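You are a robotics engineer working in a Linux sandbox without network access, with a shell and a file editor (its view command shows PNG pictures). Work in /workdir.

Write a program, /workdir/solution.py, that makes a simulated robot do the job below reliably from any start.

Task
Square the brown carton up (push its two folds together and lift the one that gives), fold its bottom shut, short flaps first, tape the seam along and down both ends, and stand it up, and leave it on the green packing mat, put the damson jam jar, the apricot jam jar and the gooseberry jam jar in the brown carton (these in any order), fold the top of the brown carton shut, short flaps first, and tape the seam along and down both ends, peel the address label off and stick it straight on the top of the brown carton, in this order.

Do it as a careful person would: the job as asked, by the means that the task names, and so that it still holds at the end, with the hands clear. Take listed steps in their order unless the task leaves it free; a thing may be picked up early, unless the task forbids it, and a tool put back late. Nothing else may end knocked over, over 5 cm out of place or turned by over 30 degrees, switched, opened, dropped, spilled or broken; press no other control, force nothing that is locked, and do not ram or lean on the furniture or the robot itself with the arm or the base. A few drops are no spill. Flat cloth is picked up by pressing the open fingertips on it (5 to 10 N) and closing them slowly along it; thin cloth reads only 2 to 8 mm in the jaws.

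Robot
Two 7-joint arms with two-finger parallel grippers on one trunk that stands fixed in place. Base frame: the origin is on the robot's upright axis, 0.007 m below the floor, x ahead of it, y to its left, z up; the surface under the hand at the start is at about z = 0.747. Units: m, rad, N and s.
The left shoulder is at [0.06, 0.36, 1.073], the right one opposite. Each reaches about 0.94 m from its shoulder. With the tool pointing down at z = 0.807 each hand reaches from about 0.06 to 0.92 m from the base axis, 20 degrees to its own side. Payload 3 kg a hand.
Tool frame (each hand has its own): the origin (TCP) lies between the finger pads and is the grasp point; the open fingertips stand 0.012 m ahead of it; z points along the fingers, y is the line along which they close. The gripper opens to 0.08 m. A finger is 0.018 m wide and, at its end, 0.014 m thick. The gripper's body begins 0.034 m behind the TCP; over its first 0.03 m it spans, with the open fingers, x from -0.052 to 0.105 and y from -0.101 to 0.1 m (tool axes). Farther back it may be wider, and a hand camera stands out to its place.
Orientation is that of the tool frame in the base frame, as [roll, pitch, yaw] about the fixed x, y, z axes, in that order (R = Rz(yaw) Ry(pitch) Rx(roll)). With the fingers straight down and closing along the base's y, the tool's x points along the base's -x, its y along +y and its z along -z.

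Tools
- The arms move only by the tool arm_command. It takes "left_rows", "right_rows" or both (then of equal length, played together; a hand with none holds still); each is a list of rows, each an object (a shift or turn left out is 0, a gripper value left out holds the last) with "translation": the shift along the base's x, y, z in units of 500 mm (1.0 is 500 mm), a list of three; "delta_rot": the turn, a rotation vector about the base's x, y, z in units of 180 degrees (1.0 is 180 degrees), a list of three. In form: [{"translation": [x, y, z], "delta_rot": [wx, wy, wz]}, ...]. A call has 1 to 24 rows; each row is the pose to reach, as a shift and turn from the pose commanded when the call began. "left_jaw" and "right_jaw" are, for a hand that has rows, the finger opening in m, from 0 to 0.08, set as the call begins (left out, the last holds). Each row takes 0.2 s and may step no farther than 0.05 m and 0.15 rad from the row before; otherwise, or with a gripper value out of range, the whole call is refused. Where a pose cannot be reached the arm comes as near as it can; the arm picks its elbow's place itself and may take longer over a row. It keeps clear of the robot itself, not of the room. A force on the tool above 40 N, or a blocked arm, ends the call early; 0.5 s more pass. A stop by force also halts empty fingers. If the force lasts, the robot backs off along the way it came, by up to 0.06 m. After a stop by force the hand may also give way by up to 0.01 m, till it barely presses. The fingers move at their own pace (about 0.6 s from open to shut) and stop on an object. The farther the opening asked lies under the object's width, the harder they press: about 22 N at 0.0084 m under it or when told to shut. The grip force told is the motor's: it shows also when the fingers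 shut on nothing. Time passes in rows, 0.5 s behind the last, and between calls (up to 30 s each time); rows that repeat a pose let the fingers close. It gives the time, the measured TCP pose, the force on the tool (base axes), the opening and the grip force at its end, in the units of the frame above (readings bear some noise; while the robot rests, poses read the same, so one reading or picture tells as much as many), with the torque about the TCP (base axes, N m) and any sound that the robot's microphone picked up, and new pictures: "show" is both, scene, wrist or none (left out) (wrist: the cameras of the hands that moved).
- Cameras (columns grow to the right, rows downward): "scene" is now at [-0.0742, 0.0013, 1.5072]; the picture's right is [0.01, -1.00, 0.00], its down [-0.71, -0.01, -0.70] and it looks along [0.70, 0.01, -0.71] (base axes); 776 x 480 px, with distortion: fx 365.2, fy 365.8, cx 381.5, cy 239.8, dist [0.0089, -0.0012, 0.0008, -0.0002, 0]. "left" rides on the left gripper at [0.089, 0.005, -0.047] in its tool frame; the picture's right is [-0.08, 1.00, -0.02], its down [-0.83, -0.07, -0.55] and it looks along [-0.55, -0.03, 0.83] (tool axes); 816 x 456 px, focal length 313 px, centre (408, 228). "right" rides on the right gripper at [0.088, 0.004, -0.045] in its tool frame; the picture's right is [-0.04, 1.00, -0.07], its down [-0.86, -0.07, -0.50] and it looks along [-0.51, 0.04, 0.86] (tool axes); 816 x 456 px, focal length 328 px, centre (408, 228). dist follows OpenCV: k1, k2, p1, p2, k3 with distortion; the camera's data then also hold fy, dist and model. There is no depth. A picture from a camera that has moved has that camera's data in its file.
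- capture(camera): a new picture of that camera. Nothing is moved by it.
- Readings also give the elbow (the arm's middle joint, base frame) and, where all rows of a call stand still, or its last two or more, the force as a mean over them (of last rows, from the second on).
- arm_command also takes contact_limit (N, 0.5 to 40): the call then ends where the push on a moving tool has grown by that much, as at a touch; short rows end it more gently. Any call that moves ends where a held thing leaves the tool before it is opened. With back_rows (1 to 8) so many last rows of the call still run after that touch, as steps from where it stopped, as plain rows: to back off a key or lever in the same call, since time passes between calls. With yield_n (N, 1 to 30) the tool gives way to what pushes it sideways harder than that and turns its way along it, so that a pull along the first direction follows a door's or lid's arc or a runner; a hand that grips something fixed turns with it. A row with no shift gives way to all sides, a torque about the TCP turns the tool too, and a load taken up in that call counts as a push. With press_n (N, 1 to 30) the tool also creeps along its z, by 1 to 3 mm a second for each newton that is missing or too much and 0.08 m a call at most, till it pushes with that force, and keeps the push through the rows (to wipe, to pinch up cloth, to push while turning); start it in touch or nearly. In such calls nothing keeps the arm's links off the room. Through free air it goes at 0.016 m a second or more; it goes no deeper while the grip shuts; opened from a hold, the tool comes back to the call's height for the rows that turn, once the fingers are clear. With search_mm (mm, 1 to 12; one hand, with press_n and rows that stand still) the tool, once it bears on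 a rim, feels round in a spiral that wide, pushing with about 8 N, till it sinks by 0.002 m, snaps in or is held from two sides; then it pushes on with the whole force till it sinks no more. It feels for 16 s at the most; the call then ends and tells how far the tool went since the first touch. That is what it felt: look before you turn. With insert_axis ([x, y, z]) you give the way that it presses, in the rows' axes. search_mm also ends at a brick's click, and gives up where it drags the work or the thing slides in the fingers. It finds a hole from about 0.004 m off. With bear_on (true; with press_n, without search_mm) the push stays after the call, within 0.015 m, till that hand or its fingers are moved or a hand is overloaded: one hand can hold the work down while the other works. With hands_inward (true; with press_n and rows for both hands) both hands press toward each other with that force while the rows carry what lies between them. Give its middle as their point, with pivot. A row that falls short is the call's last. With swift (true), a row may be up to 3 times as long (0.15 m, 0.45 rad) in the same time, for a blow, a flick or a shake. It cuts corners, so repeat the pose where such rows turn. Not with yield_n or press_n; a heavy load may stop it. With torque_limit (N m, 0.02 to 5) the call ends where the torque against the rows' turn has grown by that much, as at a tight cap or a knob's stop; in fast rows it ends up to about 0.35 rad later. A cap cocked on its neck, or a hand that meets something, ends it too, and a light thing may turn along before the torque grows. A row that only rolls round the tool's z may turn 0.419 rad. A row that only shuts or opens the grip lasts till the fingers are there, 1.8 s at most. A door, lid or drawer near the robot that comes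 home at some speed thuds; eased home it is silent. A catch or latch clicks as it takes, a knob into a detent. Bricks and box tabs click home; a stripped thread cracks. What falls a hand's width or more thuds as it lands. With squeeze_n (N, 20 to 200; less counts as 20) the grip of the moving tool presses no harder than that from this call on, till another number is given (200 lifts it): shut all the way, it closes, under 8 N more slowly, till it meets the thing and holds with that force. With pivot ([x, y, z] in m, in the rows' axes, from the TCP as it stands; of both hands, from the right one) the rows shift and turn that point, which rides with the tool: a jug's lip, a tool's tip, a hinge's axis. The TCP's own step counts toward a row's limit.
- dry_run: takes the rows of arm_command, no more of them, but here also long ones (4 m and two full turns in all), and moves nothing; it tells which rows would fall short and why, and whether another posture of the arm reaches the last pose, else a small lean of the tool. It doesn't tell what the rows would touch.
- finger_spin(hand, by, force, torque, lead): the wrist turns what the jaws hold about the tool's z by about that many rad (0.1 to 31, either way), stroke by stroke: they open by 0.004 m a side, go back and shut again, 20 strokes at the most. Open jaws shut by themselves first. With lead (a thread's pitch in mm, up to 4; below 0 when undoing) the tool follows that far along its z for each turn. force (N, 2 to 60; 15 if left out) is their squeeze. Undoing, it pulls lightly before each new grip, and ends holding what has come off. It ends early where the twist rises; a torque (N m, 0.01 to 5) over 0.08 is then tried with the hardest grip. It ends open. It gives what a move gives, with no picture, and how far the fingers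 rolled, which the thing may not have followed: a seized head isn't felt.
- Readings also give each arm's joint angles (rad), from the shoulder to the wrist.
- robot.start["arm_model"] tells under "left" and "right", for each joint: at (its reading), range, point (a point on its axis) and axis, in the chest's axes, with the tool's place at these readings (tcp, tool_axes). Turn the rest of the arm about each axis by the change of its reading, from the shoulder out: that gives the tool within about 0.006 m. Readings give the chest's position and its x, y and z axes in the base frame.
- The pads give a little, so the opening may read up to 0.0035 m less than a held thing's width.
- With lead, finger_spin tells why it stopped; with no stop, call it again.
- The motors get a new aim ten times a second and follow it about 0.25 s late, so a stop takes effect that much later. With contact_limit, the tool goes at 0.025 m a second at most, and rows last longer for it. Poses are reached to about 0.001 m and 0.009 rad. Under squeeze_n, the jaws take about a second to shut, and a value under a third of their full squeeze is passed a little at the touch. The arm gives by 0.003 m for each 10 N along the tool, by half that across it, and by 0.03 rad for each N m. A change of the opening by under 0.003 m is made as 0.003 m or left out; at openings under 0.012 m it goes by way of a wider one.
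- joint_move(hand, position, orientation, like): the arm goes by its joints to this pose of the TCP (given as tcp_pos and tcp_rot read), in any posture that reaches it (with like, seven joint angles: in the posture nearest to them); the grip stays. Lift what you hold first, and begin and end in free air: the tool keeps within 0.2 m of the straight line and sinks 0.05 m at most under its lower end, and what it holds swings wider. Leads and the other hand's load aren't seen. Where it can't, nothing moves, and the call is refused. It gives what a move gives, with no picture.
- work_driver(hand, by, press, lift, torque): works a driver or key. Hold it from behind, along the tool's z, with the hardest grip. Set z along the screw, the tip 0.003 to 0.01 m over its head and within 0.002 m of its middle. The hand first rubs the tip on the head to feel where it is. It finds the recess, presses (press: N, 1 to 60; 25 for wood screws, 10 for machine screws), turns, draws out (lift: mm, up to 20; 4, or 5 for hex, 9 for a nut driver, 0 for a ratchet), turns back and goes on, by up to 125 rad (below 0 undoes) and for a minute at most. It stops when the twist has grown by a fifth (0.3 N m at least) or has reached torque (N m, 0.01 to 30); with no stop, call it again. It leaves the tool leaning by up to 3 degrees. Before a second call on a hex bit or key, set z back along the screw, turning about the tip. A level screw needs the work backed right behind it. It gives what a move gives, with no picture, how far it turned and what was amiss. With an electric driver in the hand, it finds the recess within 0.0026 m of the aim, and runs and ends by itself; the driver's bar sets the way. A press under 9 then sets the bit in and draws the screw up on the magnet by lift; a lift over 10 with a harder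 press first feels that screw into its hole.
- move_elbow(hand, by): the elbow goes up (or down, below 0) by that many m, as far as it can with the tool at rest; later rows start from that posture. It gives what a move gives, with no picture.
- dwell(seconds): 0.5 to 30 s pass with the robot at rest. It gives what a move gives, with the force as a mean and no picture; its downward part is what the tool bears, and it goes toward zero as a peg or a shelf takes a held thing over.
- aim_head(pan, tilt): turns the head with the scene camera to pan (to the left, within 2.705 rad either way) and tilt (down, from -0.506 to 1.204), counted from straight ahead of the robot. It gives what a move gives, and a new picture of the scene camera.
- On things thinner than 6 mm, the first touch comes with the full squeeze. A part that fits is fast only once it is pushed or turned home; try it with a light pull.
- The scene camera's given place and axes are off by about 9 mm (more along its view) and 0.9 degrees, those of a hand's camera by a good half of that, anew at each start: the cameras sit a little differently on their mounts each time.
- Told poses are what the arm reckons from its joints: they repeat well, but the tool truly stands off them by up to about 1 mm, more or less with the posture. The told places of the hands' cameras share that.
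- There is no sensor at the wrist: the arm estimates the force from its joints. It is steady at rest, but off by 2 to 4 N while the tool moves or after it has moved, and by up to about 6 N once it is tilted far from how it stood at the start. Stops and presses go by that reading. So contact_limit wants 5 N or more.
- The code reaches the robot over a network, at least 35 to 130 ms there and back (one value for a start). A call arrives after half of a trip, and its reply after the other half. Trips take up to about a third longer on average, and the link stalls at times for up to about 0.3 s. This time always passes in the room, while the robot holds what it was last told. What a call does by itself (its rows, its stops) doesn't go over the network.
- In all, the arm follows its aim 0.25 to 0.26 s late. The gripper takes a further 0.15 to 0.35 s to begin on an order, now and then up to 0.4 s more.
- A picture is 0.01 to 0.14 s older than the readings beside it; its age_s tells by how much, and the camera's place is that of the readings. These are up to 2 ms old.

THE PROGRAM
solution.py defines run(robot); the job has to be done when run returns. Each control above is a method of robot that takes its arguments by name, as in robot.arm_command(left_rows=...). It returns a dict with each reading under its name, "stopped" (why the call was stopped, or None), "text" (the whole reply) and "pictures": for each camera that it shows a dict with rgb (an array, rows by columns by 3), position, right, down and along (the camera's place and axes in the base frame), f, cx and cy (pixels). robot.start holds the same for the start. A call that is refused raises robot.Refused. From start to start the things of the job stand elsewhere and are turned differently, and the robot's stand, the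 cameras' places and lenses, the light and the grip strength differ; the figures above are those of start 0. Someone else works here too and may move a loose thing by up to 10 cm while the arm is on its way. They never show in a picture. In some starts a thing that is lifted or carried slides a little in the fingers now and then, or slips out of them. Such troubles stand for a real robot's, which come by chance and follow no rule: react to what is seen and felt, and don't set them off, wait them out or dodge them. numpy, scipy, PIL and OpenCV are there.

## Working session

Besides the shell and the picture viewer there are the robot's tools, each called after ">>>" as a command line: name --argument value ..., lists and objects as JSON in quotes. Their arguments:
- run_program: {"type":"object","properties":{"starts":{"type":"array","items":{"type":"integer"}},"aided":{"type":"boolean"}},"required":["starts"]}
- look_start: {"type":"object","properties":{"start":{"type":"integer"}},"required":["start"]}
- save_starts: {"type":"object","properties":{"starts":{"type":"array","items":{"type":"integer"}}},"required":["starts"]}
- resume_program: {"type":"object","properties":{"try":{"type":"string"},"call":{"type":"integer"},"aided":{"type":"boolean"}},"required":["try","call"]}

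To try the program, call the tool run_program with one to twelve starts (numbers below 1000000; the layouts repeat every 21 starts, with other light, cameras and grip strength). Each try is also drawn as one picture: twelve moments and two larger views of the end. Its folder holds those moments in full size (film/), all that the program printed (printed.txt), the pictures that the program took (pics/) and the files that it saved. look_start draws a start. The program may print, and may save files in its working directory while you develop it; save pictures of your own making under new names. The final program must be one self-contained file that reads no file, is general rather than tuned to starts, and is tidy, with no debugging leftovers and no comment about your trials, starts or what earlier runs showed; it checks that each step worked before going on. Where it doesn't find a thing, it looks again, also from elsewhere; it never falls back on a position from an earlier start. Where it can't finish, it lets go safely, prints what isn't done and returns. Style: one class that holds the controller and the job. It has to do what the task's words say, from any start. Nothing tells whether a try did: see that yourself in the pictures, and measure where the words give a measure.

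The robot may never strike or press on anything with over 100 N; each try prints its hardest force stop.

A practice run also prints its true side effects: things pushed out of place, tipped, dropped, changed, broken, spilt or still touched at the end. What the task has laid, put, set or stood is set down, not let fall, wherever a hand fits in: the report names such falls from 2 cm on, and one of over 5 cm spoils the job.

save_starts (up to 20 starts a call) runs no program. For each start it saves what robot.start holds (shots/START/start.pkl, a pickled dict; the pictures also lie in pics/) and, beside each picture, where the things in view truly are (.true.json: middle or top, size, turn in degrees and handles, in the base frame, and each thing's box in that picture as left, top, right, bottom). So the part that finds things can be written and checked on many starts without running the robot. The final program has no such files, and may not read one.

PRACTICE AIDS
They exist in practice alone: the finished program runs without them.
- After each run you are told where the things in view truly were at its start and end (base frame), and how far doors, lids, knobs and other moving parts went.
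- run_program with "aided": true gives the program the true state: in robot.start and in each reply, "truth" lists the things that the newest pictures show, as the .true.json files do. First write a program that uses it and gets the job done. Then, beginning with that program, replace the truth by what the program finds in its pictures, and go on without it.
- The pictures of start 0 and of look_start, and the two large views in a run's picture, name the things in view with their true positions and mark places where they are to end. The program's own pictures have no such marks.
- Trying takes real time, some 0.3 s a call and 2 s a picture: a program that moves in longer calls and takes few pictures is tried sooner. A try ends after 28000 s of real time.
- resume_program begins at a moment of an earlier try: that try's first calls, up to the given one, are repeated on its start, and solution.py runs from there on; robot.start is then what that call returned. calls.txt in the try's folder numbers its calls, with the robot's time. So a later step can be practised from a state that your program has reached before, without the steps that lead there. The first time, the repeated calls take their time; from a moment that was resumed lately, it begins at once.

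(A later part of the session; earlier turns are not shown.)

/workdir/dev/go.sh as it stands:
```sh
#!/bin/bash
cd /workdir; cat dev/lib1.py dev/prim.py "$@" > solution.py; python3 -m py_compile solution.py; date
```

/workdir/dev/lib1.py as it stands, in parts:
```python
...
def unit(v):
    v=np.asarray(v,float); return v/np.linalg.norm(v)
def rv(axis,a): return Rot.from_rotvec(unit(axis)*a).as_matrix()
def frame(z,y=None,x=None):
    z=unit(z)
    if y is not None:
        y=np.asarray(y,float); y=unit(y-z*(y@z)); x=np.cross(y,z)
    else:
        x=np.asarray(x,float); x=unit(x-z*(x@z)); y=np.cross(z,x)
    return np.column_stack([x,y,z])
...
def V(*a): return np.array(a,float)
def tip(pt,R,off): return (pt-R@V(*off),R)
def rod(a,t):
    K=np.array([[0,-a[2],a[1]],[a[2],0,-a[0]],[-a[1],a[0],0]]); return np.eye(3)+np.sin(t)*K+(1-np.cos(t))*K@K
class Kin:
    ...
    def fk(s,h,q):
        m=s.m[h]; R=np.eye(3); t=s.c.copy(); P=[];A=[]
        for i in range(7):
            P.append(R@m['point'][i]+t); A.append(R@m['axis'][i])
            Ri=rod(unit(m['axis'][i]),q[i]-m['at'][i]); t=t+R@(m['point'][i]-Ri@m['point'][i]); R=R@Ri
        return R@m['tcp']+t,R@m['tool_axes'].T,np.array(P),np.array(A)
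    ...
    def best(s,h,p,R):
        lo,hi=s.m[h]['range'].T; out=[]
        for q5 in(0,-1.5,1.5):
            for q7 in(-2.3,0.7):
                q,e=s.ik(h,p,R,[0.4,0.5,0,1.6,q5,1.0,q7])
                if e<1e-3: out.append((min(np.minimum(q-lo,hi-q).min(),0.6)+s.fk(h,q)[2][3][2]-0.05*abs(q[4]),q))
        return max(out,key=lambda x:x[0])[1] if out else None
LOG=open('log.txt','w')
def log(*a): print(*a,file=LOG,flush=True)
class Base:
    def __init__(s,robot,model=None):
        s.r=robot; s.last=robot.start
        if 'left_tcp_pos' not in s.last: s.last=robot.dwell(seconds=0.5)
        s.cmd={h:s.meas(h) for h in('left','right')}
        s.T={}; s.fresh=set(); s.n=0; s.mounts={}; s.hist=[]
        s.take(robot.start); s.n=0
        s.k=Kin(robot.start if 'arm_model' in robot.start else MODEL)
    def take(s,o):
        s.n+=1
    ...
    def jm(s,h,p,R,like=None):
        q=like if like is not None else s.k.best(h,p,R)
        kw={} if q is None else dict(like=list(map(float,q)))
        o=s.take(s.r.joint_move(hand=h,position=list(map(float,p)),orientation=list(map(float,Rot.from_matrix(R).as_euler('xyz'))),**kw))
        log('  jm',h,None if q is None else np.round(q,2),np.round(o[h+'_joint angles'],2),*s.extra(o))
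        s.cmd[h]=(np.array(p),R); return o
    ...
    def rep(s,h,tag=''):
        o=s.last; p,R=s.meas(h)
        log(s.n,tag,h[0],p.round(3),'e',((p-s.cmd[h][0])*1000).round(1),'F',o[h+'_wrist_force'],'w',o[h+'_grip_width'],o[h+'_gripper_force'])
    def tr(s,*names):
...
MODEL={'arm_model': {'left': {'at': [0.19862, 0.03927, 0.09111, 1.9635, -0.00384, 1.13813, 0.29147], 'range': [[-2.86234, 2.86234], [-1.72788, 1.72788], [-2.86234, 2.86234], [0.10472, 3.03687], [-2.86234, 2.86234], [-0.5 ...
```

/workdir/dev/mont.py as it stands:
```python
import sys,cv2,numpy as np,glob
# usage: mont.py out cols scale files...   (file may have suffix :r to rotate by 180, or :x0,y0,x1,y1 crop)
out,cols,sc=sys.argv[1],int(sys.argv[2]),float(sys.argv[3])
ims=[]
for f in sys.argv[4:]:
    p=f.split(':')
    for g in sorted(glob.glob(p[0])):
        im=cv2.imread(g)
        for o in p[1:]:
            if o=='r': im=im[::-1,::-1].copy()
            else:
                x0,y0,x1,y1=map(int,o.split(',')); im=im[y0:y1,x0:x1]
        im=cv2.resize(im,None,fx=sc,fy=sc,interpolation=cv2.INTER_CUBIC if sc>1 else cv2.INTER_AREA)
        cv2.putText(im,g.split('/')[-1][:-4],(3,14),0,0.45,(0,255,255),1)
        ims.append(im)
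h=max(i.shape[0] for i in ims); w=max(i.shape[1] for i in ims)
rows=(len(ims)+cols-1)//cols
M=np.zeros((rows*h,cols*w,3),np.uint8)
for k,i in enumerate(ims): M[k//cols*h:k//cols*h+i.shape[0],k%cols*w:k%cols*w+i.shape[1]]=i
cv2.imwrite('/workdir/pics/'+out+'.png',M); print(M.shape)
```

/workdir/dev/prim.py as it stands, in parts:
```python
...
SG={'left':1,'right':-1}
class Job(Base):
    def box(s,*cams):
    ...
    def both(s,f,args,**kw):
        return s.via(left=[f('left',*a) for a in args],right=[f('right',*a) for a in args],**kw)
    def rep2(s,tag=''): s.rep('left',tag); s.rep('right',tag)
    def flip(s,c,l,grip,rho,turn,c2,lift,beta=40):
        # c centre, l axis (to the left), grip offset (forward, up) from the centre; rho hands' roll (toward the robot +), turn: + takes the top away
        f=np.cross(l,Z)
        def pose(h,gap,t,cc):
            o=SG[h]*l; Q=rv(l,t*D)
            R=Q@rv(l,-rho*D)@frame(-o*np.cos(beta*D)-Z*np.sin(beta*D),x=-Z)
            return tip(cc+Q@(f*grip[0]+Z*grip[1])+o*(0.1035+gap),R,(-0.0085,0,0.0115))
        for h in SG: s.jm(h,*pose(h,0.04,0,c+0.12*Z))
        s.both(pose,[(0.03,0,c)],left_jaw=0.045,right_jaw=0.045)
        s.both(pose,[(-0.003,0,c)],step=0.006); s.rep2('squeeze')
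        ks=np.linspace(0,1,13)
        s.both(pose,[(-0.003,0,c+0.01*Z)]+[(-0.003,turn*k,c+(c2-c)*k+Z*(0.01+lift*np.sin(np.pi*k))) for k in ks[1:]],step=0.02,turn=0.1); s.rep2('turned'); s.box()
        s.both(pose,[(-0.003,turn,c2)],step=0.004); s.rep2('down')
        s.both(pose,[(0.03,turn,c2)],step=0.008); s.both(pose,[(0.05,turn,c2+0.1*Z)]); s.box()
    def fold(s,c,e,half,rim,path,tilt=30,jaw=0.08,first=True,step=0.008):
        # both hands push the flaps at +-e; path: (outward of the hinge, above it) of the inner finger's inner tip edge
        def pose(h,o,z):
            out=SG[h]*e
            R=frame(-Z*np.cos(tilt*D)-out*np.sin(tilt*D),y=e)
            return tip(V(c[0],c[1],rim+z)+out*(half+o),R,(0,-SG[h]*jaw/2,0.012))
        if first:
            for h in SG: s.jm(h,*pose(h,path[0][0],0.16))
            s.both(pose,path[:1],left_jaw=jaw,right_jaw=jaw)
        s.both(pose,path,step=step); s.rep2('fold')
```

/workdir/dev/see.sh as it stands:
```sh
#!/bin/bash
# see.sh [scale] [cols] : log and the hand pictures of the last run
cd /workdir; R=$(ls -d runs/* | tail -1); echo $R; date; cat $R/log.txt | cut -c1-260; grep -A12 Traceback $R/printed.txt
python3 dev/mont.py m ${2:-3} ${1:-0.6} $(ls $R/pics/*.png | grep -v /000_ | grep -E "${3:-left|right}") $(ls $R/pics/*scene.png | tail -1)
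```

```bash
cd /workdir && python3 -c "import mujoco; print(mujoco.__version__)" 2>&1; python3 -c "import scipy, cv2, numpy; print(scipy.__version__, cv2.__version__, numpy.__version__)"; python3 -c "import matplotlib" 2>&1; cat runs/014_start21/log.txt | cut -c1-220
```

```text
3.10.0
1.16.1 4.12.0 2.3.5
Traceback (most recent call last):
  File "<string>", line 1, in <module>
    import matplotlib
ModuleNotFoundError: No module named 'matplotlib'
4  r [ 0.679 -0.043  0.864] e [ 1.8 -1.   7.7] F [0.7, -5.4, 15.6] w 0.0498 0.1
5  A bb=0 bt=0 bw=45 fb=0.1 ft=0.2 lb=0 lt=0 lw=135 rb=-0 rt=-0 rw=135 [0.634, -0.031, 0.82] -93.0
   box [0.6788 0.017  0.8   ] l [ 0.05  0.96 -0.29] a [ 1.   -0.05  0.  ] res 0.149
6  r [ 0.671 -0.14   0.902] e [-0.8  1.4  4.9] F [0.9, 2.4, 8.3] w 0.0498 0.0
7  A bb=0 bt=0 bw=85 fb=0.1 ft=0.2 lt=0 lw=95 rb=-0 rt=-0 rw=95 [0.632, -0.04, 0.82] -93.0
   box [ 0.6746 -0.0353  0.8197] l [ 0.04  1.   -0.04] a [ 1.   -0.04  0.  ] res 0.016
10  A bb=0 bt=0 bw=102 ft=0.2 lb=0 lt=0 lw=78 rb=-0 rt=-0 rw=78 [0.632, -0.04, 0.82] -93.0
   box [ 0.6738 -0.0574  0.8185] l [0.04 1.   0.07] a [ 1.   -0.04  0.  ] res 0.037
  jm left [-0.85  1.17  1.23  2.21 -0.31 -0.25 -2.09] [-0.84  1.16  1.2   2.19 -0.46 -0.25 -1.94]
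  jm right [-1.16  1.22  1.48  2.29  0.78 -0.17 -3.16] [-1.17  1.23  1.46  2.32  0.61 -0.17 -3.02]
  ! 14 stopped in row 6 (left hand): the force on the tool passed its limit at 45 N (the readings are from after the stop); the commanded pose is now the measured one
14 squeeze l [0.681 0.081 0.846] e [0. 0. 0.] F [3.1, 2.5, -2.7] w 0.045 0.0
14 squeeze r [ 0.669 -0.198  0.845] e [0. 0. 0.] F [2.2, -0.1, 0.3] w 0.0447 0.0
  ! 15 stopped in row 3 (left hand): the force on the tool passed its limit at 41 N (the readings are from after the stop); the commanded pose is now the measured one
15 turned l [0.681 0.078 0.855] e [0. 0. 0.] F [2.1, 1.4, -1.5] w 0.045 0.0
15 turned r [ 0.67  -0.192  0.86 ] e [0. 0. 0.] F [2.2, 0.8, 0.5] w 0.0447 0.0
16  A bb=1.4 bt=0 bw=143 fb=-0.4 lb=1.6 lt=0 lw=37 rb=0.8 rt=-0 rw=37 [0.652, 0.016, 0.835] -97.0
   box [ 0.687  -0.0434  0.7944] l [0.14 0.89 0.44] a [ 0.99 -0.13 -0.05] res 0.160
17 down l [0.68  0.058 0.867] e [-0.   1.6  0.7] F [3.1, 3.4, -1.3] w 0.045 0.0
17 down r [ 0.671 -0.173  0.867] e [-0.1 -0.3  0.6] F [0.4, 1.0, 1.2] w 0.0447 0.1
20  A bb=1.4 bt=0 bw=128.1 fb=0 ft=0.2 lb=1.5 lt=0 lw=51.9 rb=0.8 rt=0 rw=51.9 [0.657, 0.049, 0.82] -105.0
   box [ 0.6866 -0.0033  0.8058] l [0.24 0.94 0.25] a [ 0.97 -0.25  0.  ] res 0.125
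  jm left [ 0.12  0.57  0.03  1.48  0.54  1.21 -0.33] [ 0.13  0.57  0.03  1.47  0.54  1.22 -0.32]
  jm right [ 0.15  0.18  0.07  2.11  0.7   0.73 -0.03] [ 0.13  0.18  0.09  2.11  0.7   0.73 -0.03]
24 fold l [0.715 0.105 0.843] e [ 0.4 -0.8  0.5] F [2.5, 0.8, -0.3] w 0.08 0.1
24 fold r [ 0.658 -0.112  0.843] e [-0.2 -0.   0.2] F [-0.4, 1.0, 1.3] w 0.0798 0.1
27  A bb=1.4 bt=0 bw=136.1 fb=0 ft=0.2 lb=1.5 lt=0 lw=43.9 rb=0.8 rt=0 rw=43.9 [0.659, 0.06, 0.82] -104.0
   box [0.6875 0.0009 0.7995] l [0.24 0.93 0.29] a [ 0.97 -0.25 -0.  ] res 0.151
28 fold l [0.723 0.134 0.901] e [ 0.2 -0.2  0.3] F [2.1, 2.5, -1.9] w 0.08 0.2
28 fold r [ 0.651 -0.141  0.9  ] e [-0.2  0.4 -0.4] F [1.9, 3.8, -0.5] w 0.0798 0.2
29  A bb=1.4 bt=0 bw=128.1 fb=0 lb=1.5 lt=0 lw=51.9 rb=0.8 rw=51.9 [0.659, 0.06, 0.82] -104.0
   box [0.6862 0.0043 0.7984] l [0.3  0.92 0.25] a [ 0.95 -0.28 -0.09] res 0.103
30 fold l [0.716 0.11  0.819] e [ 0.3 -0.2  0.7] F [1.0, 1.7, -0.8] w 0.08 0.2
30 fold r [ 0.657 -0.117  0.819] e [-0.2  0.3  0.4] F [0.8, 1.8, 4.2] w 0.0798 0.1
33  A bb=1.3 bt=0 bw=148.4 fb=0 lb=1.5 lt=0 lw=31.6 rb=0.6 rw=31.6 [0.666, 0.086, 0.82] -104.0
   box [0.6867 0.0142 0.7742] l [0.34 0.87 0.36] a [ 0.94 -0.29 -0.19] res 0.156
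34 fold l [0.722 0.134 0.99 ] e [-0.1 -0.3 -0.4] F [2.1, 0.8, -0.7] w 0.08 0.1
34 fold r [ 0.651 -0.141  0.991] e [-0.1 -0.2  0.4] F [0.6, 3.0, -1.3] w 0.0798 0.1
37  A bb=1.3 bt=0 bw=128.7 fb=0 lb=1.5 lt=0 lw=51.3 rb=0.6 rt=0 rw=51.3 [0.666, 0.086, 0.82] -104.0
   box [0.6945 0.0295 0.8031] l [0.27 0.94 0.22] a [ 0.96 -0.27 -0.03] res 0.118
```

View /workdir/runs/014_start21/film.png

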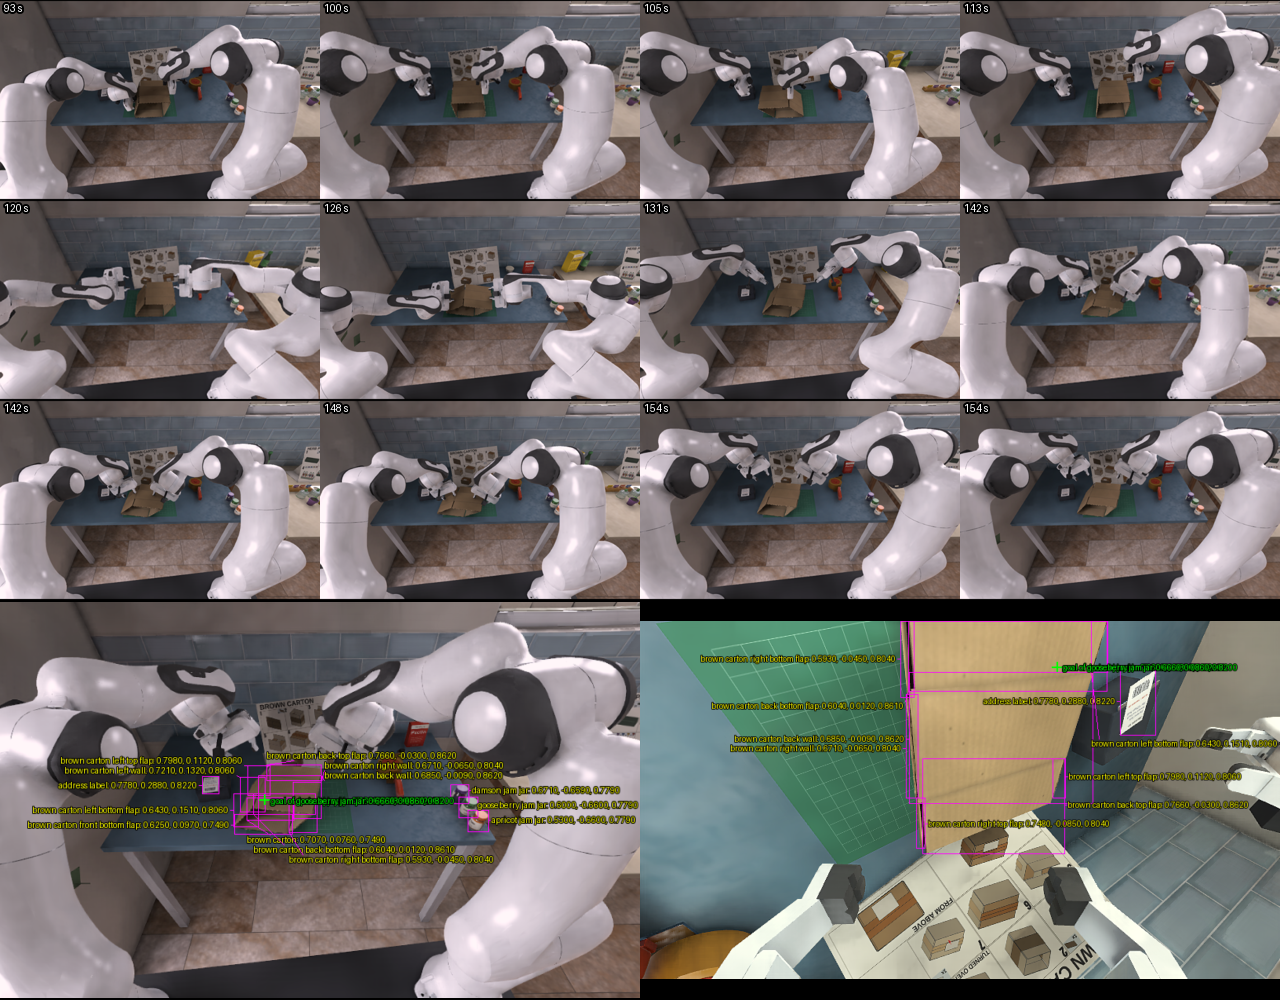

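```bash
cd /workdir && python3 dev/mont.py m 2 1.0 runs/014_start21/film/04_120s.png runs/014_start21/film/05_126s.png runs/014_start21/film/03_113s.png runs/014_start21/film/06_131s.png
```

```text
(800, 1280, 3)
```

View /workdir/pics/m.png

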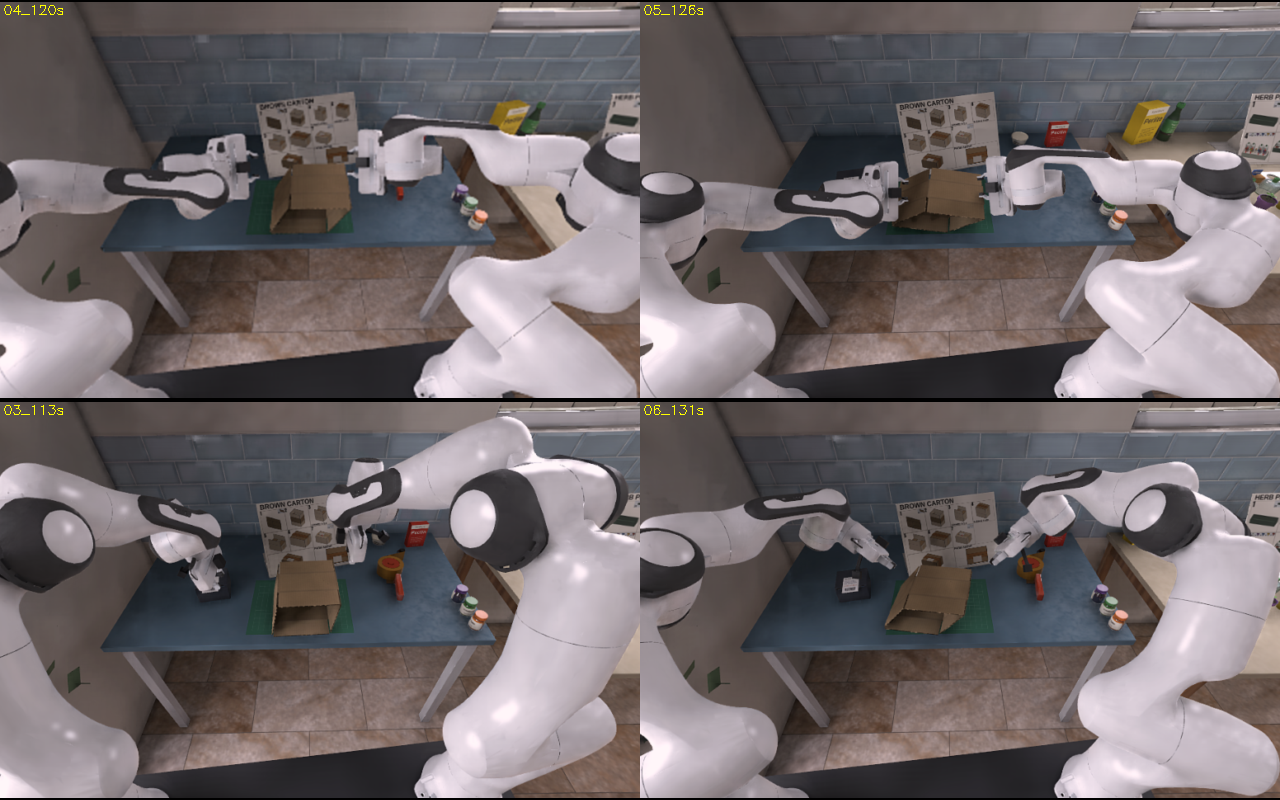

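```bash
cd /workdir && cat > dev/kin2.py <<'EOF'
LO=V(-2.86,-1.728,-2.86,0.105,-2.86,-0.576,-3.648); HI=V(2.86,1.728,2.86,3.037,2.86,3.124,2.077)
def sang(a,b,n): return np.arctan2((np.cross(a,b)*n).sum(-1),(a*b).sum(-1))
def postures(h,p,R,n=230):
    m=V(1,-1 if h=='left' else 1,1); p=p*m; x=R[:,0]*m; z=R[:,2]*m; y=np.cross(z,x)
    S=V(0.06,-0.36,1.073); q7=np.tile(np.linspace(LO[6],HI[6],n),2); br=np.repeat([1,-1],n)
    x6=-np.outer(np.cos(q7),x)+np.outer(np.sin(q7),y); n6=np.cross(x6,z)
    W=p-0.207*z-0.088*x6; d=W-S
    with np.errstate(invalid='ignore'):
        q4=0.467+np.arccos(((d*d).sum(1)-0.3266**2-0.3928**2)/(2*0.3266*0.3928))
        df=0.384+0.316*np.cos(q4)+0.0825*np.sin(q4); dp=-0.0825-0.316*np.sin(q4)+0.0825*np.cos(q4)
        a,b=d@z,(d*x6).sum(1); q6=(np.arctan2(b,a)+br*np.arccos(df/np.hypot(a,b))+np.pi)%(2*np.pi)-np.pi
        f=np.outer(np.cos(q6),z)+x6*np.sin(q6)[:,None]; fp=(d-f*df[:,None])/dp[:,None]; n4=np.cross(f,fp)
        g=f*np.cos(q4)[:,None]-fp*np.sin(q4)[:,None]
        s=np.sign(np.cross(Z,g)[:,0]*n4[:,0]+np.cross(Z,g)[:,1]*n4[:,1])
        q1=np.arctan2(s*g[:,1],s*g[:,0]); q2=s*np.arccos(g[:,2])
        q=np.column_stack([q1,q2,sang(np.column_stack([-np.sin(q1),np.cos(q1),0*q1]),n4,g),q4,sang(n4,n6,f),q6,q7])
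        mg=np.minimum(q-LO,HI-q).min(1); ok=mg>0
    E=W-0.384*f+0.0825*fp
    return dict(q=q[ok],mg=mg[ok],E=(E*m)[ok],W=(W*m)[ok],f=(f*m)[ok],n6=(n6*m)[ok],n4=(n4*m)[ok])
def bestq(h,p,R,near=None):
    P=postures(h,p,R)
    if not len(P['q']): return None
    sc=P['E'][:,2]+0.5*np.minimum(P['mg'],0.5)-0.03*abs(P['q'][:,4])
    if near is not None: sc=sc-0.3*np.linalg.norm(P['q']-near,axis=1)**2
    i=sc.argmax(); return {k:v[i] for k,v in P.items()}
def spheres(p,R,b,jaw=0.04):
    x,y,z=R.T; O7=p-0.207*z; W,f,n6=b['W'],b['f'],b['n6']
    S=[(b['E'],0.09)]+[(W-t*f,0.06) for t in(0.38,0.3,0.22)]+[(W-t*f+0.085*n6,0.05) for t in(0,0.06,0.12)]+[(W,0.055),(O7,0.052),(O7+0.06*z,0.047)]
    S+=[(p+R@V(0,t,-0.066),0.036) for t in(-0.07,-0.035,0,0.035,0.07)]+[(p+R@V(0.085,t,-0.06),0.024) for t in(-0.02,0.02)]
    S+=[(p+R@V(0,t*(jaw/2+0.008),zz),0.011) for t in(-1,1) for zz in(0.002,-0.02)]
    return np.array([s[0] for s in S]),np.array([s[1] for s in S])
def chk(h,poses,zt=0.747,tag=''):
    near=None;out=[]
    for p,R in poses:
        b=bestq(h,p,R,near)
        if b is None: print(tag,'  NONE',p); out.append(None); continue
        near=b['q']; C,r=spheres(p,R,b); low=C[:,2]-r-zt
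        print(tag,' q',b['q'].round(2),'mg %.2f Ez %.2f armlow %.3f handlow %.3f'%(b['mg'],b['E'][2],low[:10].min(),low[10:17].min()),'W',b['W'].round(2))
        out.append((C,r))
    return out
def gap(A,B): return (np.linalg.norm(A[0][:,None]-B[0][None],axis=2)-A[1][:,None]-B[1][None]).min()
EOF
cat > /tmp/t1.py <<'EOF'
exec(open('/workdir/dev/lib1.py').read().replace("open('log.txt','w')","None")); exec(open('/workdir/dev/kin2.py').read())
K=Kin(MODEL)
for h in('left','right'):
    q=V(0.3,0.5,0.2,1.7,1.0,0.8,-1.5); p,R,_,_=K.fk(h,q); P=postures(h,p,R); i=np.linalg.norm(P['q']-q,axis=1).argmin(); print(P['q'][i])
zt=0.747
def pose(h,pt,rho,tau,cam):
    l=Y;o=(1 if h=='left' else -1)*l
    R=rv(l,-rho*D)@frame(-o*np.cos(tau*D)-Z*np.sin(tau*D),x=cam*Z)
    return tip(pt+o*0.1035,R,(0,0,0.012))
for cam in(1,-1):
  for yy in(-0.15,0.05):
    print('flip1 cam',cam,yy)
    chk('right',[pose('right',V(0.65,yy,zt+0.11+0.03*k),30-90*k,22,cam) for k in(0,.25,.5,.75,1)])
EOF
python3 /tmp/t1.py
```

```text
[ 0.2887  0.5005  0.2142  1.7018  0.9937  0.7951 -1.498 ]
[ 0.2874  0.4999  0.2153  1.7024  0.9931  0.7952 -1.498 ]
flip1 cam 1 -0.15
  q [-0.42  0.62  0.33  2.02  1.33  1.1   0.03] mg 1.02 Ez 1.28 armlow 0.115 handlow 0.064 W [ 0.57 -0.42  1.  ]
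  q [-0.29  0.62  0.18  1.94  1.21  1.22  0.5 ] mg 1.10 Ez 1.28 armlow 0.130 handlow 0.101 W [ 0.59 -0.43  1.01]
  q [-0.27  0.67  0.15  1.82  1.09  1.36  0.95] mg 1.05 Ez 1.27 armlow 0.136 handlow 0.099 W [ 0.61 -0.44  1.02]
  q [-0.3   0.76  0.18  1.68  0.99  1.51  1.38] mg 0.70 Ez 1.25 armlow 0.133 handlow 0.077 W [ 0.64 -0.45  1.01]
  q [-0.23  0.85  0.08  1.54  1.02  1.72  1.75] mg 0.33 Ez 1.22 armlow 0.123 handlow 0.058 W [ 0.67 -0.46  1.  ]
flip1 cam 1 0.05
  q [0.07 0.64 0.22 1.95 1.71 0.95 0.  ] mg 1.08 Ez 1.28 armlow 0.115 handlow 0.064 W [ 0.57 -0.22  1.  ]
  q [0.08 0.65 0.19 1.89 1.5  1.   0.53] mg 1.08 Ez 1.28 armlow 0.130 handlow 0.101 W [ 0.59 -0.23  1.01]
  q [0.1  0.69 0.14 1.8  1.35 1.15 1.  ] mg 1.04 Ez 1.26 armlow 0.136 handlow 0.099 W [ 0.61 -0.24  1.01]
  q [0.08 0.76 0.13 1.68 1.26 1.32 1.43] mg 0.65 Ez 1.25 armlow 0.133 handlow 0.077 W [ 0.64 -0.25  1.01]
  q [0.15 0.84 0.01 1.56 1.31 1.55 1.8 ] mg 0.28 Ez 1.22 armlow 0.123 handlow 0.058 W [ 0.66 -0.26  0.99]
flip1 cam -1 -0.15
  q [-0.34  0.61  0.23  2.02  1.37  1.15 -3.12] mg 0.52 Ez 1.29 armlow 0.115 handlow 0.031 W [ 0.57 -0.42  1.  ]
  q [-0.23  0.62  0.12  1.93  1.24  1.25 -2.65] mg 1.00 Ez 1.28 armlow 0.130 handlow 0.039 W [ 0.59 -0.43  1.01]
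  q [-0.23  0.67  0.1   1.82  1.11  1.38 -2.2 ] mg 1.06 Ez 1.27 armlow 0.136 handlow 0.046 W [ 0.61 -0.44  1.02]
  q [-0.26  0.76  0.14  1.68  1.01  1.53 -1.77] mg 0.97 Ez 1.25 armlow 0.133 handlow 0.055 W [ 0.64 -0.45  1.01]
  q [-0.29  0.85  0.16  1.55  0.98  1.69 -1.37] mg 0.87 Ez 1.22 armlow 0.123 handlow 0.058 W [ 0.66 -0.46  0.99]
flip1 cam -1 0.05
  q [ 0.26  0.63  0.    1.96  1.79  1.05 -3.12] mg 0.52 Ez 1.28 armlow 0.115 handlow 0.031 W [ 0.57 -0.22  1.  ]
  q [ 0.63  0.69 -0.45  1.9   1.76  1.3  -2.6 ] mg 1.03 Ez 1.27 armlow 0.130 handlow 0.039 W [ 0.59 -0.23  1.01]
  q [ 0.75  0.81 -0.64  1.8   1.74  1.54 -2.15] mg 0.92 Ez 1.24 armlow 0.136 handlow 0.046 W [ 0.61 -0.24  1.01]
  q [ 0.65  0.86 -0.59  1.67  1.65  1.67 -1.75] mg 0.87 Ez 1.23 armlow 0.133 handlow 0.055 W [ 0.64 -0.25  1.01]
  q [ 0.69  1.01 -0.73  1.56  1.78  1.94 -1.35] mg 0.72 Ez 1.19 armlow 0.123 handlow 0.058 W [ 0.66 -0.26  0.99]
```

```bash
cd /workdir && python3 - <<'EOF'
s=open('dev/lib1.py').read()
i=s.index('def rod('); j=s.index("LOG=open")
s=s[:i]+open('dev/kin2.py').read()+s[j:]
s=s[:s.index("MODEL={")]
s=s.replace("        s.k=Kin(robot.start if 'arm_model' in robot.start else MODEL)\n","")
s=s.replace("q=like if like is not None else s.k.best(h,p,R)","b=bestq(h,p,R); q=like if like is not None else None if b is None else b['q']")
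s=s.replace("o[h+'_gripper_force'])","o[h+'_gripper_force'],'q',np.round(o[h+'_joint angles'],1))")
open('dev/lib1.py','w').write(s)
p=open('dev/prim.py').read()
i=p.index('    def flip('); j=p.index('    def fold(')
p=p[:i]+'''    def flip(s,c,l,grip,rho,turn,c2,lift,tau=(20,20),jaw=0.05,bite=0.003):
        # c centre, l axis (to the left), grip offset (forward, up) from the centre; rho hands' roll (toward the robot +), turn: + takes the top away
        f=np.cross(l,Z)
        def pose(h,gap,k,cc):
            o=SG[h]*l; Q=rv(l,turn*k*D); t=(tau[0]+k*(tau[1]-tau[0]))*D
            R0=Q@rv(l,-rho*D)@frame(-o,x=Z); R=Q@rv(l,-rho*D)@frame(-o*np.cos(t)-Z*np.sin(t),x=Z)
            e=0.0085*np.sign(t)
            return tip(cc+Q@(f*grip[0]+Z*grip[1])+o*(0.1035+gap)+R0[:,0]*e,R,(e,0,0.0115))
        for h in SG: s.jm(h,*pose(h,0.05,0,c+0.12*Z))
        s.both(pose,[(0.035,0,c)],left_jaw=jaw,right_jaw=jaw); s.rep2('beside')
        s.both(pose,[(-bite,0,c)],step=0.006); s.rep2('squeeze'); s.box('left','right','scene')
        ks=np.linspace(0,1,13)
        s.both(pose,[(-bite,0,c+0.01*Z)]+[(-bite,k,c+(c2-c)*k+Z*(0.01+lift*np.sin(np.pi*k)**0.6)) for k in ks[1:-1]]+[(-bite,1,c2+0.01*Z)],step=0.02,turn=0.1); s.rep2('turned'); s.box()
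        s.both(pose,[(-bite,1,c2)],step=0.004); s.rep2('down')
        s.both(pose,[(0.03,1,c2)],step=0.008); s.both(pose,[(0.06,1,c2+0.12*Z)]); s.box()
'''+p[j:]
open('dev/prim.py','w').write(p)
EOF
cat > dev/e6.py <<'EOF'
def run(robot):
    s=Job(robot); zt=0.747
    c,B=s.box(); l=unit(B[:,0]*[1,1,0]); c=V(0.674,-0.048,zt+0.0737)
    s.flip(c,l,(-0.01,0.025),40,90,V(0.66,-0.08,zt+0.119),0.04)
    c,B=s.c,s.B; l=unit(B[:,0]*[1,1,0])
    s.fold(c,l,0.1018,c[2]+0.0443,[(0.04,0.05),(-0.02,0.045),(-0.035,0.02),(-0.03,0.004)]); s.box('left','right','scene')
    s.fold(c,l,0.1018,c[2]+0.0443,[(-0.03,0.02),(0.0,0.06)],first=False); s.box()
    s.fold(c,l,0.1018,c[2]+0.0443,[(-0.03,0.02),(-0.03,0.004)],first=False); robot.dwell(seconds=15); s.box()
    s.fold(c,l,0.1018,c[2]+0.0443,[(-0.03,0.02),(0.0,0.06)],first=False); s.box()
    s.fold(c,l,0.1018,c[2]+0.0443,[(-0.03,0.02),(-0.03,0),(-0.028,-0.02)],first=False); s.box('left','right','scene')
    s.fold(c,l,0.1018,c[2]+0.0443,[(-0.03,0),(-0.03,0.02),(0.0,0.15)],first=False); s.box('left','right','scene')
    robot.dwell(seconds=15); s.box()
EOF
dev/go.sh dev/e6.py
```

```text
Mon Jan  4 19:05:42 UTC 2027
```

>>> resume_program --try "014_start21" --call 68 --aided true

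```text
start 21: the program ran to its end; ended at 196 s after 39 calls; force stops 3, the hardest at 50 N; side effects: none; picture: runs/015_start21/film.png
truly, at the start (base frame, m): brown carton middle [0.743, -0.018, 0.749], turned -99.0 degrees; green packing mat top [0.713, -0.044, 0.747], turned -95.0 degrees; damson jam jar middle [0.518, -0.104, 0.779], turned 65.0 degrees; brown carton inside top [0.701, -0.011, 0.82], turned -99.0 degrees; apricot jam jar middle [0.553, -0.331, 0.779], turned 151.0 degrees; gooseberry jam jar middle [0.771, -0.297, 0.779], turned -94.0 degrees; address label middle [0.778, 0.288, 0.822], turned -85.0 degrees; brown carton left bottom flap middle [0.669, 0.025, 0.755], turned to 0.0 degrees (shut 90.0, open 0.0); brown carton right bottom flap middle [0.636, -0.173, 0.751], turned to -0.0 degrees (shut 90.0, open 0.0); label feeder middle [0.818, 0.292, 0.784], turned -85.0 degrees; brown carton back bottom flap middle [0.637, -0.142, 0.757], turned to 0.0 degrees (shut 90.0, open 0.0); brown carton front bottom flap middle [0.66, -0.004, 0.749], turned to 0.0 degrees (shut 90.0, open 0.0); brown carton right wall middle [0.715, -0.186, 0.751], turned to 2.0 degrees (shut 90.0, open 0.0); brown carton left wall middle [0.748, 0.012, 0.755], turned to 2.0 degrees (shut 90.0, open 0.0); brown carton back wall middle [0.72, -0.156, 0.757], turned to 178.0 degrees (shut 90.0, open 0.0); red tape gun middle [0.828, -0.441, 0.776], turned -13.0 degrees
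truly, at the end (base frame, m): brown carton middle [0.641, 0.042, 0.749], turned -77.0 degrees; damson jam jar middle [0.671, -0.659, 0.779], turned 65.0 degrees; brown carton inside top [0.6, 0.033, 0.82], turned -77.0 degrees; apricot jam jar middle [0.53, -0.66, 0.779], turned 151.0 degrees; gooseberry jam jar middle [0.6, -0.66, 0.779], turned -94.0 degrees; address label middle [0.778, 0.288, 0.822], turned -85.0 degrees; brown carton back wall middle [0.658, -0.036, 0.867], turned to 125.3 degrees (shut 90.0, open 0.0); brown carton left wall middle [0.627, 0.102, 0.809], turned to 54.7 degrees (shut 90.0, open 0.0); brown carton back top flap middle [0.74, -0.018, 0.867], turned to -0.2 degrees (shut 90.0, open 0.0); brown carton back bottom flap middle [0.577, -0.055, 0.867], turned to 0.1 degrees (shut 90.0, open 0.0); brown carton left top flap middle [0.705, 0.12, 0.809], turned to -0.4 degrees (shut 90.0, open 0.0); brown carton left bottom flap middle [0.549, 0.085, 0.809], turned to 0.0 degrees (shut 90.0, open 0.0); brown carton right wall middle [0.672, -0.096, 0.807], turned to 54.7 degrees (shut 90.0, open 0.0); brown carton right bottom flap middle [0.594, -0.113, 0.807], turned to 1.2 degrees (shut 90.0, open 0.0); brown carton right top flap middle [0.75, -0.078, 0.807], turned to 0.2 degrees (shut 90.0, open 0.0); brown carton front bottom flap middle [0.559, 0.024, 0.749], turned to 0.2 degrees (shut 90.0, open 0.0)
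truly, parts that move: brown carton left bottom flap turns from 90 (shut) to 0 (open) degrees: 0 at the start, 0 to 0 on the way, 0 at the end; brown carton right bottom flap turns from 90 (shut) to 0 (open) degrees: -0 at the start, -0 to 2.5 on the way, 1.2 at the end; brown carton back bottom flap turns from 90 (shut) to 0 (open) degrees: 0 at the start, 0 to 0.1 on the way, 0.1 at the end; brown carton front bottom flap turns from 90 (shut) to 0 (open) degrees: 0 at the start, 0 to 0.3 on the way, 0.2 at the end; brown carton right wall turns from 90 (shut) to 0 (open) degrees: 2 at the start, 2 to 135 on the way, 54.7 at the end; brown carton left wall turns from 90 (shut) to 0 (open) degrees: 2 at the start, 2 to 135 on the way, 54.7 at the end; brown carton back wall turns from 90 (shut) to 0 (open) degrees: 178 at the start, 45 to 178 on the way, 125.3 at the end; brown carton left top flap turns from 90 (shut) to 0 (open) degrees: 0 at the start, -1.2 to 0 on the way, -0.4 at the end
```

```bash
cd /workdir && dev/see.sh 0.55 3
```

```text
runs/015_start21
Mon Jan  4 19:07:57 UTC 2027
1  A bb=0 bt=0 bw=102 fb=0.1 ft=0.2 lb=0 lt=0 lw=78 rb=-0 rt=-0 rw=78 None None
   box [ 0.6737 -0.056   0.8188] l [0.05 1.   0.08] a [ 1.   -0.05  0.  ] res 0.040
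  jm left [ 0.53  0.48 -0.44  1.99  1.75  1.31  0.03] [ 0.5   0.48 -0.41  1.99  1.75  1.31  0.02]
  jm right [-0.68  0.46  0.71  2.12  1.42  0.98 -0.02] [-0.66  0.45  0.69  2.12  1.43  0.98 -0.02]
4 beside l [0.669 0.105 0.85 ] e [ 0.5 -0.1  0.5] F [2.3, 1.8, -2.3] w 0.05 0.0 q [ 0.5  0.7 -0.3  1.9  1.9  1.3 -0.1]
4 beside r [ 0.654 -0.199  0.849] e [-0.3  0.5 -0. ] F [0.8, 2.7, 2.1] w 0.0498 0.0 q [-0.6  0.7  0.6  2.   1.4  0.9 -0.2]
5 squeeze l [0.668 0.072 0.849] e [0.9 5.7 0.2] F [1.1, 12.1, 1.1] w 0.05 0.1 q [ 0.5  0.7 -0.3  1.9  1.9  1.3 -0.1]
5 squeeze r [ 0.657 -0.166  0.851] e [ 1.5 -4.2  2.1] F [1.9, -5.4, 3.1] w 0.0503 1.8 q [-0.5  0.8  0.6  2.   1.5  0.8 -0.3]
8  A bb=0 bt=0 bw=94.3 fb=0.1 ft=0.2 lb=0 lt=0 lw=85.8 rb=-0 rt=-0 rw=85.8 None None
   box [ 0.6751 -0.0445  0.8205] l [0.03 1.   0.03] a [ 1.   -0.03 -0.  ] res 0.013
  ! 10 stopped in row 1 (left hand): the force on the tool passed its limit at 42 N (the readings are from after the stop); the commanded pose is now the measured one
10 turned l [0.7   0.03  0.915] e [0. 0. 0.] F [3.4, 4.0, 2.8] w 0.0495 0.0 q [ 0.4  0.9 -0.3  1.4  1.5  1.6  1.7]
10 turned r [ 0.682 -0.206  0.891] e [0. 0. 0.] F [0.5, -0.9, 0.8] w 0.05 0.9 q [-0.4  0.9  0.4  1.6  1.   1.4  1.7]
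11  A bb=0 bt=1.4 bw=123.2 lb=0 lt=-1 lw=56.8 rb=1.5 rt=-0 rw=56.8 [0.616, -0.036, 0.872] -75.0
   box [ 0.6638 -0.0756  0.8519] l [-0.22  0.98  0.01] a [ 0.93  0.21 -0.31] res 0.088
  ! 12 stopped in row 9 (left hand): the force on the tool passed its limit at 47 N (the readings are from after the stop); the commanded pose is now the measured one
12 down l [0.7   0.028 0.91 ] e [0. 0. 0.] F [1.6, 3.3, 6.5] w 0.0457 0.1 q [ 0.4  0.9 -0.3  1.3  1.5  1.6  1.7]
12 down r [ 0.684 -0.208  0.883] e [0. 0. 0.] F [-0.2, -2.6, 1.7] w 0.05 0.6 q [-0.4  0.9  0.4  1.6  1.   1.4  1.7]
  ! 13 stopped in row 6 (left hand): the force on the tool passed its limit at 50 N (the readings are from after the stop); the commanded pose is now the measured one
15  A bb=0.1 bt=-0.2 bw=118.9 fb=0.2 ft=0.9 lb=0 lt=-0.4 lw=61.1 rb=1.2 rt=0.2 rw=61.1 [0.614, -0.027, 0.82] -78.0
   box [ 0.6627 -0.0511  0.812 ] l [-0.21  0.96  0.19] a [0.98 0.21 0.  ] res 0.095
  jm left [-0.44  0.23  0.79  2.13  0.5   0.64  0.15] [-0.44  0.22  0.78  2.13  0.5   0.63  0.15]
  jm right [-0.27  0.45  0.4   1.69  0.39  1.12 -0.3 ] [-0.26  0.45  0.4   1.69  0.39  1.13 -0.3 ]
19 fold l [0.639 0.059 0.85 ] e [-0.4  0.5 -0.5] F [0.9, 0.3, -0.9] w 0.08 0.2 q [-0.1  0.6  0.6  2.   0.3  0.3  0.2]
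19 fold r [ 0.686 -0.162  0.851] e [ 0.  -0.5  0.1] F [1.1, 1.9, 2.7] w 0.0798 0.1 q [-0.1  0.7  0.4  1.8  0.4  0.8 -0.3]
22  A bb=0.1 bt=-0.2 bw=131.1 fb=0.2 ft=0.9 lb=0 lt=-0.4 lw=48.9 rb=1.2 rt=0.2 rw=48.9 [0.61, -0.008, 0.82] -78.0
   box [ 0.6609 -0.0444  0.8035] l [-0.21  0.94  0.26] a [ 0.98  0.21 -0.  ] res 0.135
23 fold l [0.632 0.088 0.906] e [-0.4 -0.2 -0.7] F [1.4, 1.5, 0.1] w 0.08 0.1 q [-0.2  0.5  0.7  2.1  0.4  0.4  0.2]
23 fold r [ 0.693 -0.191  0.907] e [-0.2 -0.2  0.4] F [0.6, 2.6, 1.4] w 0.0798 0.1 q [-0.2  0.6  0.4  1.8  0.4  0.9 -0.3]
24  A bb=0.1 bt=-0.2 bw=124.7 fb=0.2 lb=0 lt=-0.4 lw=55.3 rb=1.2 rw=55.3 [0.61, -0.008, 0.82] -78.0
   box [ 0.6588 -0.0427  0.8018] l [-0.16  0.96  0.22] a [ 0.98  0.18 -0.07] res 0.094
25 fold l [0.639 0.059 0.851] e [-0.1 -0.1  0. ] F [2.0, 1.5, -0.5] w 0.08 0.1 q [-0.1  0.6  0.6  2.   0.3  0.3  0.2]
25 fold r [ 0.686 -0.161  0.851] e [-0.1 -0.2  0.6] F [2.8, 1.6, 2.8] w 0.0798 0.0 q [-0.1  0.7  0.4  1.8  0.4  0.8 -0.3]
26  A bb=0.1 bt=-0.2 bw=131.2 fb=0.2 lb=0 lt=-0.4 lw=48.8 rb=1.2 rw=48.8 [0.607, 0.003, 0.82] -78.0
   box [ 0.6569 -0.0376  0.7953] l [-0.15  0.95  0.27] a [ 0.98  0.18 -0.1 ] res 0.112
27 fold l [0.633 0.088 0.907] e [0.1 0.2 0. ] F [0.2, 1.6, -2.6] w 0.08 0.0 q [-0.2  0.5  0.7  2.1  0.4  0.4  0.2]
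27 fold r [ 0.692 -0.19   0.907] e [-0.3  0.1  0. ] F [1.6, 2.6, 0.9] w 0.0798 0.0 q [-0.2  0.6  0.4  1.8  0.4  0.9 -0.3]
28  A bb=0.1 bt=-0.2 bw=124.7 fb=0.2 lb=0 lt=-0.4 lw=55.3 rb=1.2 rw=55.3 [0.607, 0.003, 0.82] -78.0
   box [ 0.6558 -0.031   0.8018] l [-0.16  0.96  0.23] a [ 0.98  0.18 -0.07] res 0.095
29 fold l [0.638 0.061 0.826] e [-0.2 -0.1 -0.4] F [2.5, -0.1, -0.9] w 0.08 0.1 q [-0.1  0.7  0.6  2.   0.3  0.3  0.2]
29 fold r [ 0.687 -0.163  0.827] e [ 0.  -0.1  0.2] F [-1.3, 1.0, 3.2] w 0.0798 1.1 q [-0.1  0.7  0.4  1.8  0.4  0.8 -0.4]
32  A bb=0.1 bt=-0.2 bw=144.5 fb=0.2 lb=0 lt=-0.4 lw=35.5 rb=1.2 rt=0.2 rw=35.5 [0.6, 0.033, 0.82] -77.0
   box [ 0.654  -0.0182  0.7874] l [-0.16  0.94  0.3 ] a [ 0.98  0.19 -0.06] res 0.164
33 fold l [0.633 0.088 0.996] e [ 0.7  0.4 -0.2] F [1.4, 1.4, -1.2] w 0.08 0.1 q [-0.3  0.3  0.7  2.1  0.4  0.6  0.2]
33 fold r [ 0.693 -0.19   0.997] e [-0.2  0.1  0. ] F [0.2, 1.0, 2.1] w 0.0798 0.1 q [-0.2  0.5  0.4  1.7  0.4  1.1 -0.3]
36  A bb=0.1 bt=-0.2 bw=125.3 fb=0.2 lb=0 lt=-0.4 lw=54.7 rb=1.2 rt=0.2 rw=54.7 [0.6, 0.033, 0.82] -77.0
   box [ 0.6501 -0.0008  0.8063] l [-0.19  0.96  0.2 ] a [ 0.98  0.2  -0.02] res 0.107
37  A bb=0.1 bt=-0.2 bw=125.3 fb=0.2 lb=0 lt=-0.4 lw=54.7 rb=1.2 rt=0.2 rw=54.7 [0.6, 0.033, 0.82] -77.0
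   box [ 0.6501 -0.0008  0.8063] l [-0.19  0.96  0.2 ] a [ 0.98  0.2  -0.02] res 0.107
(792, 1347, 3)
```

View /workdir/pics/m.png

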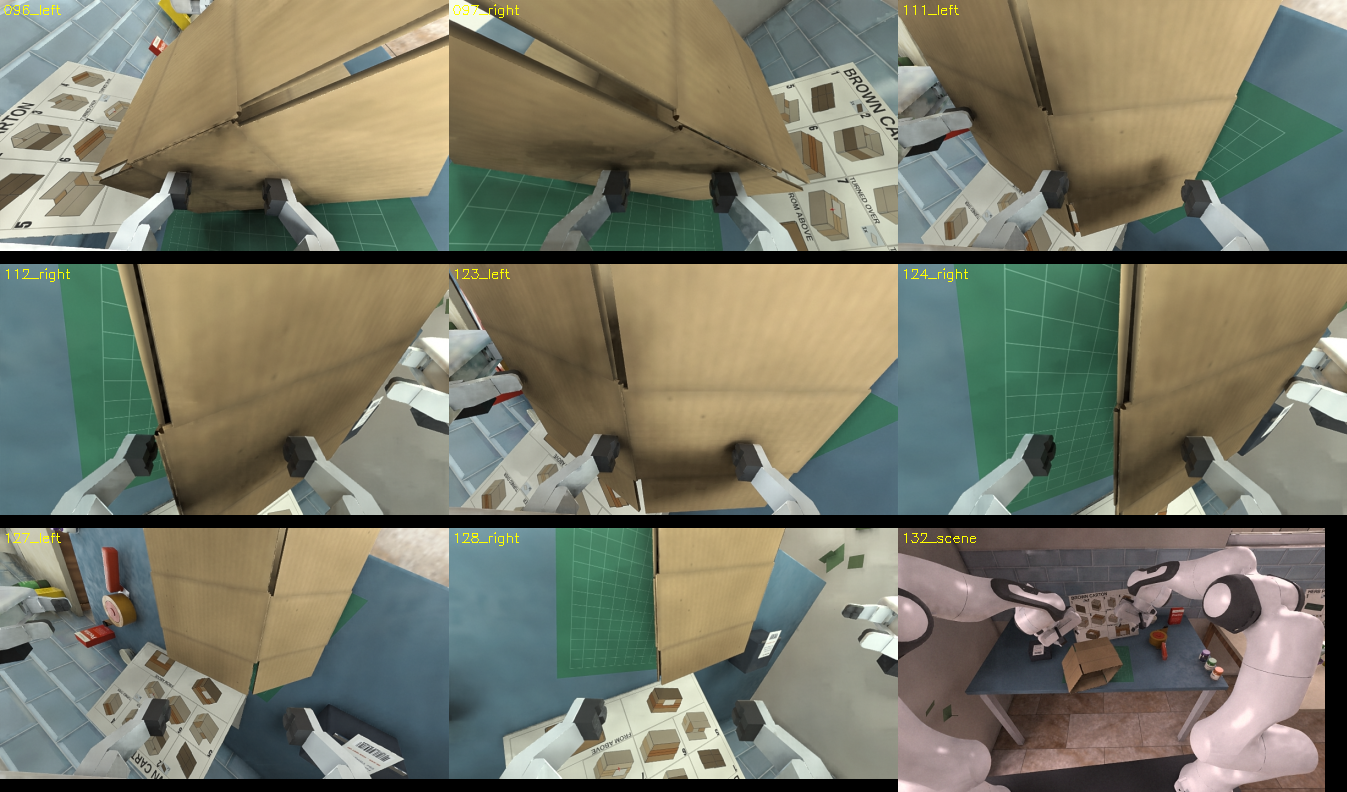

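```bash
cd /workdir && sed -n 69,86p runs/015_start21/calls.txt | cut -c1-150; ls runs/015_start21/film runs/015_start21/pics | tr '\n' ' '; python3 dev/mont.py m 2 1.0 $(ls runs/015_start21/film/* | sed -n 2,5p) $(ls runs/015_start21/pics/*scene.png | sed -n 3,4p)
```

```text
69 113.5 s capture
70 117.4 s joint_move
71 120.0 s joint_move
72 121.3 s arm_command
73 123.3 s arm_command
74 123.4 s capture
75 123.4 s capture
76 123.5 s capture
77 128.9 s arm_command
78 129.9 s arm_command
79 130.0 s capture
80 132.3 s arm_command
81 134.1 s arm_command
82 135.4 s arm_command
83 135.5 s capture
84 138.5 s joint_move
85 142.1 s joint_move
86 143.8 s arm_command
runs/015_start21/film: 00_93s.png 01_110s.png 02_113s.png 03_120s.png 04_130s.png 05_144s.png 06_148s.png 07_169s.png 08_171s.png 09_180s.png 10_196s.png 11_196s.png  runs/015_start21/pics: 089_scene.json 089_scene.png 090_scene.json 090_scene.png 096_left.json 096_left.png 097_right.json 097_right.png 098_scene.json 098_scene.png 101_scene.json 101_scene.png 105_scene.json 105_scene.png 111_left.json 111_left.png 112_right.json 112_right.png 113_scene.json 113_scene.png 115_scene.json 115_scene.png 119_scene.json 119_scene.png 121_scene.json 121_scene.png 123_left.json 123_left.png 124_right.json 124_right.png 125_scene.json 125_scene.png 127_left.json 127_left.png 128_right.json 128_right.png 129_scene.json 129_scene.png 132_scene.json 132_scene.png (1440, 1552, 3)
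```

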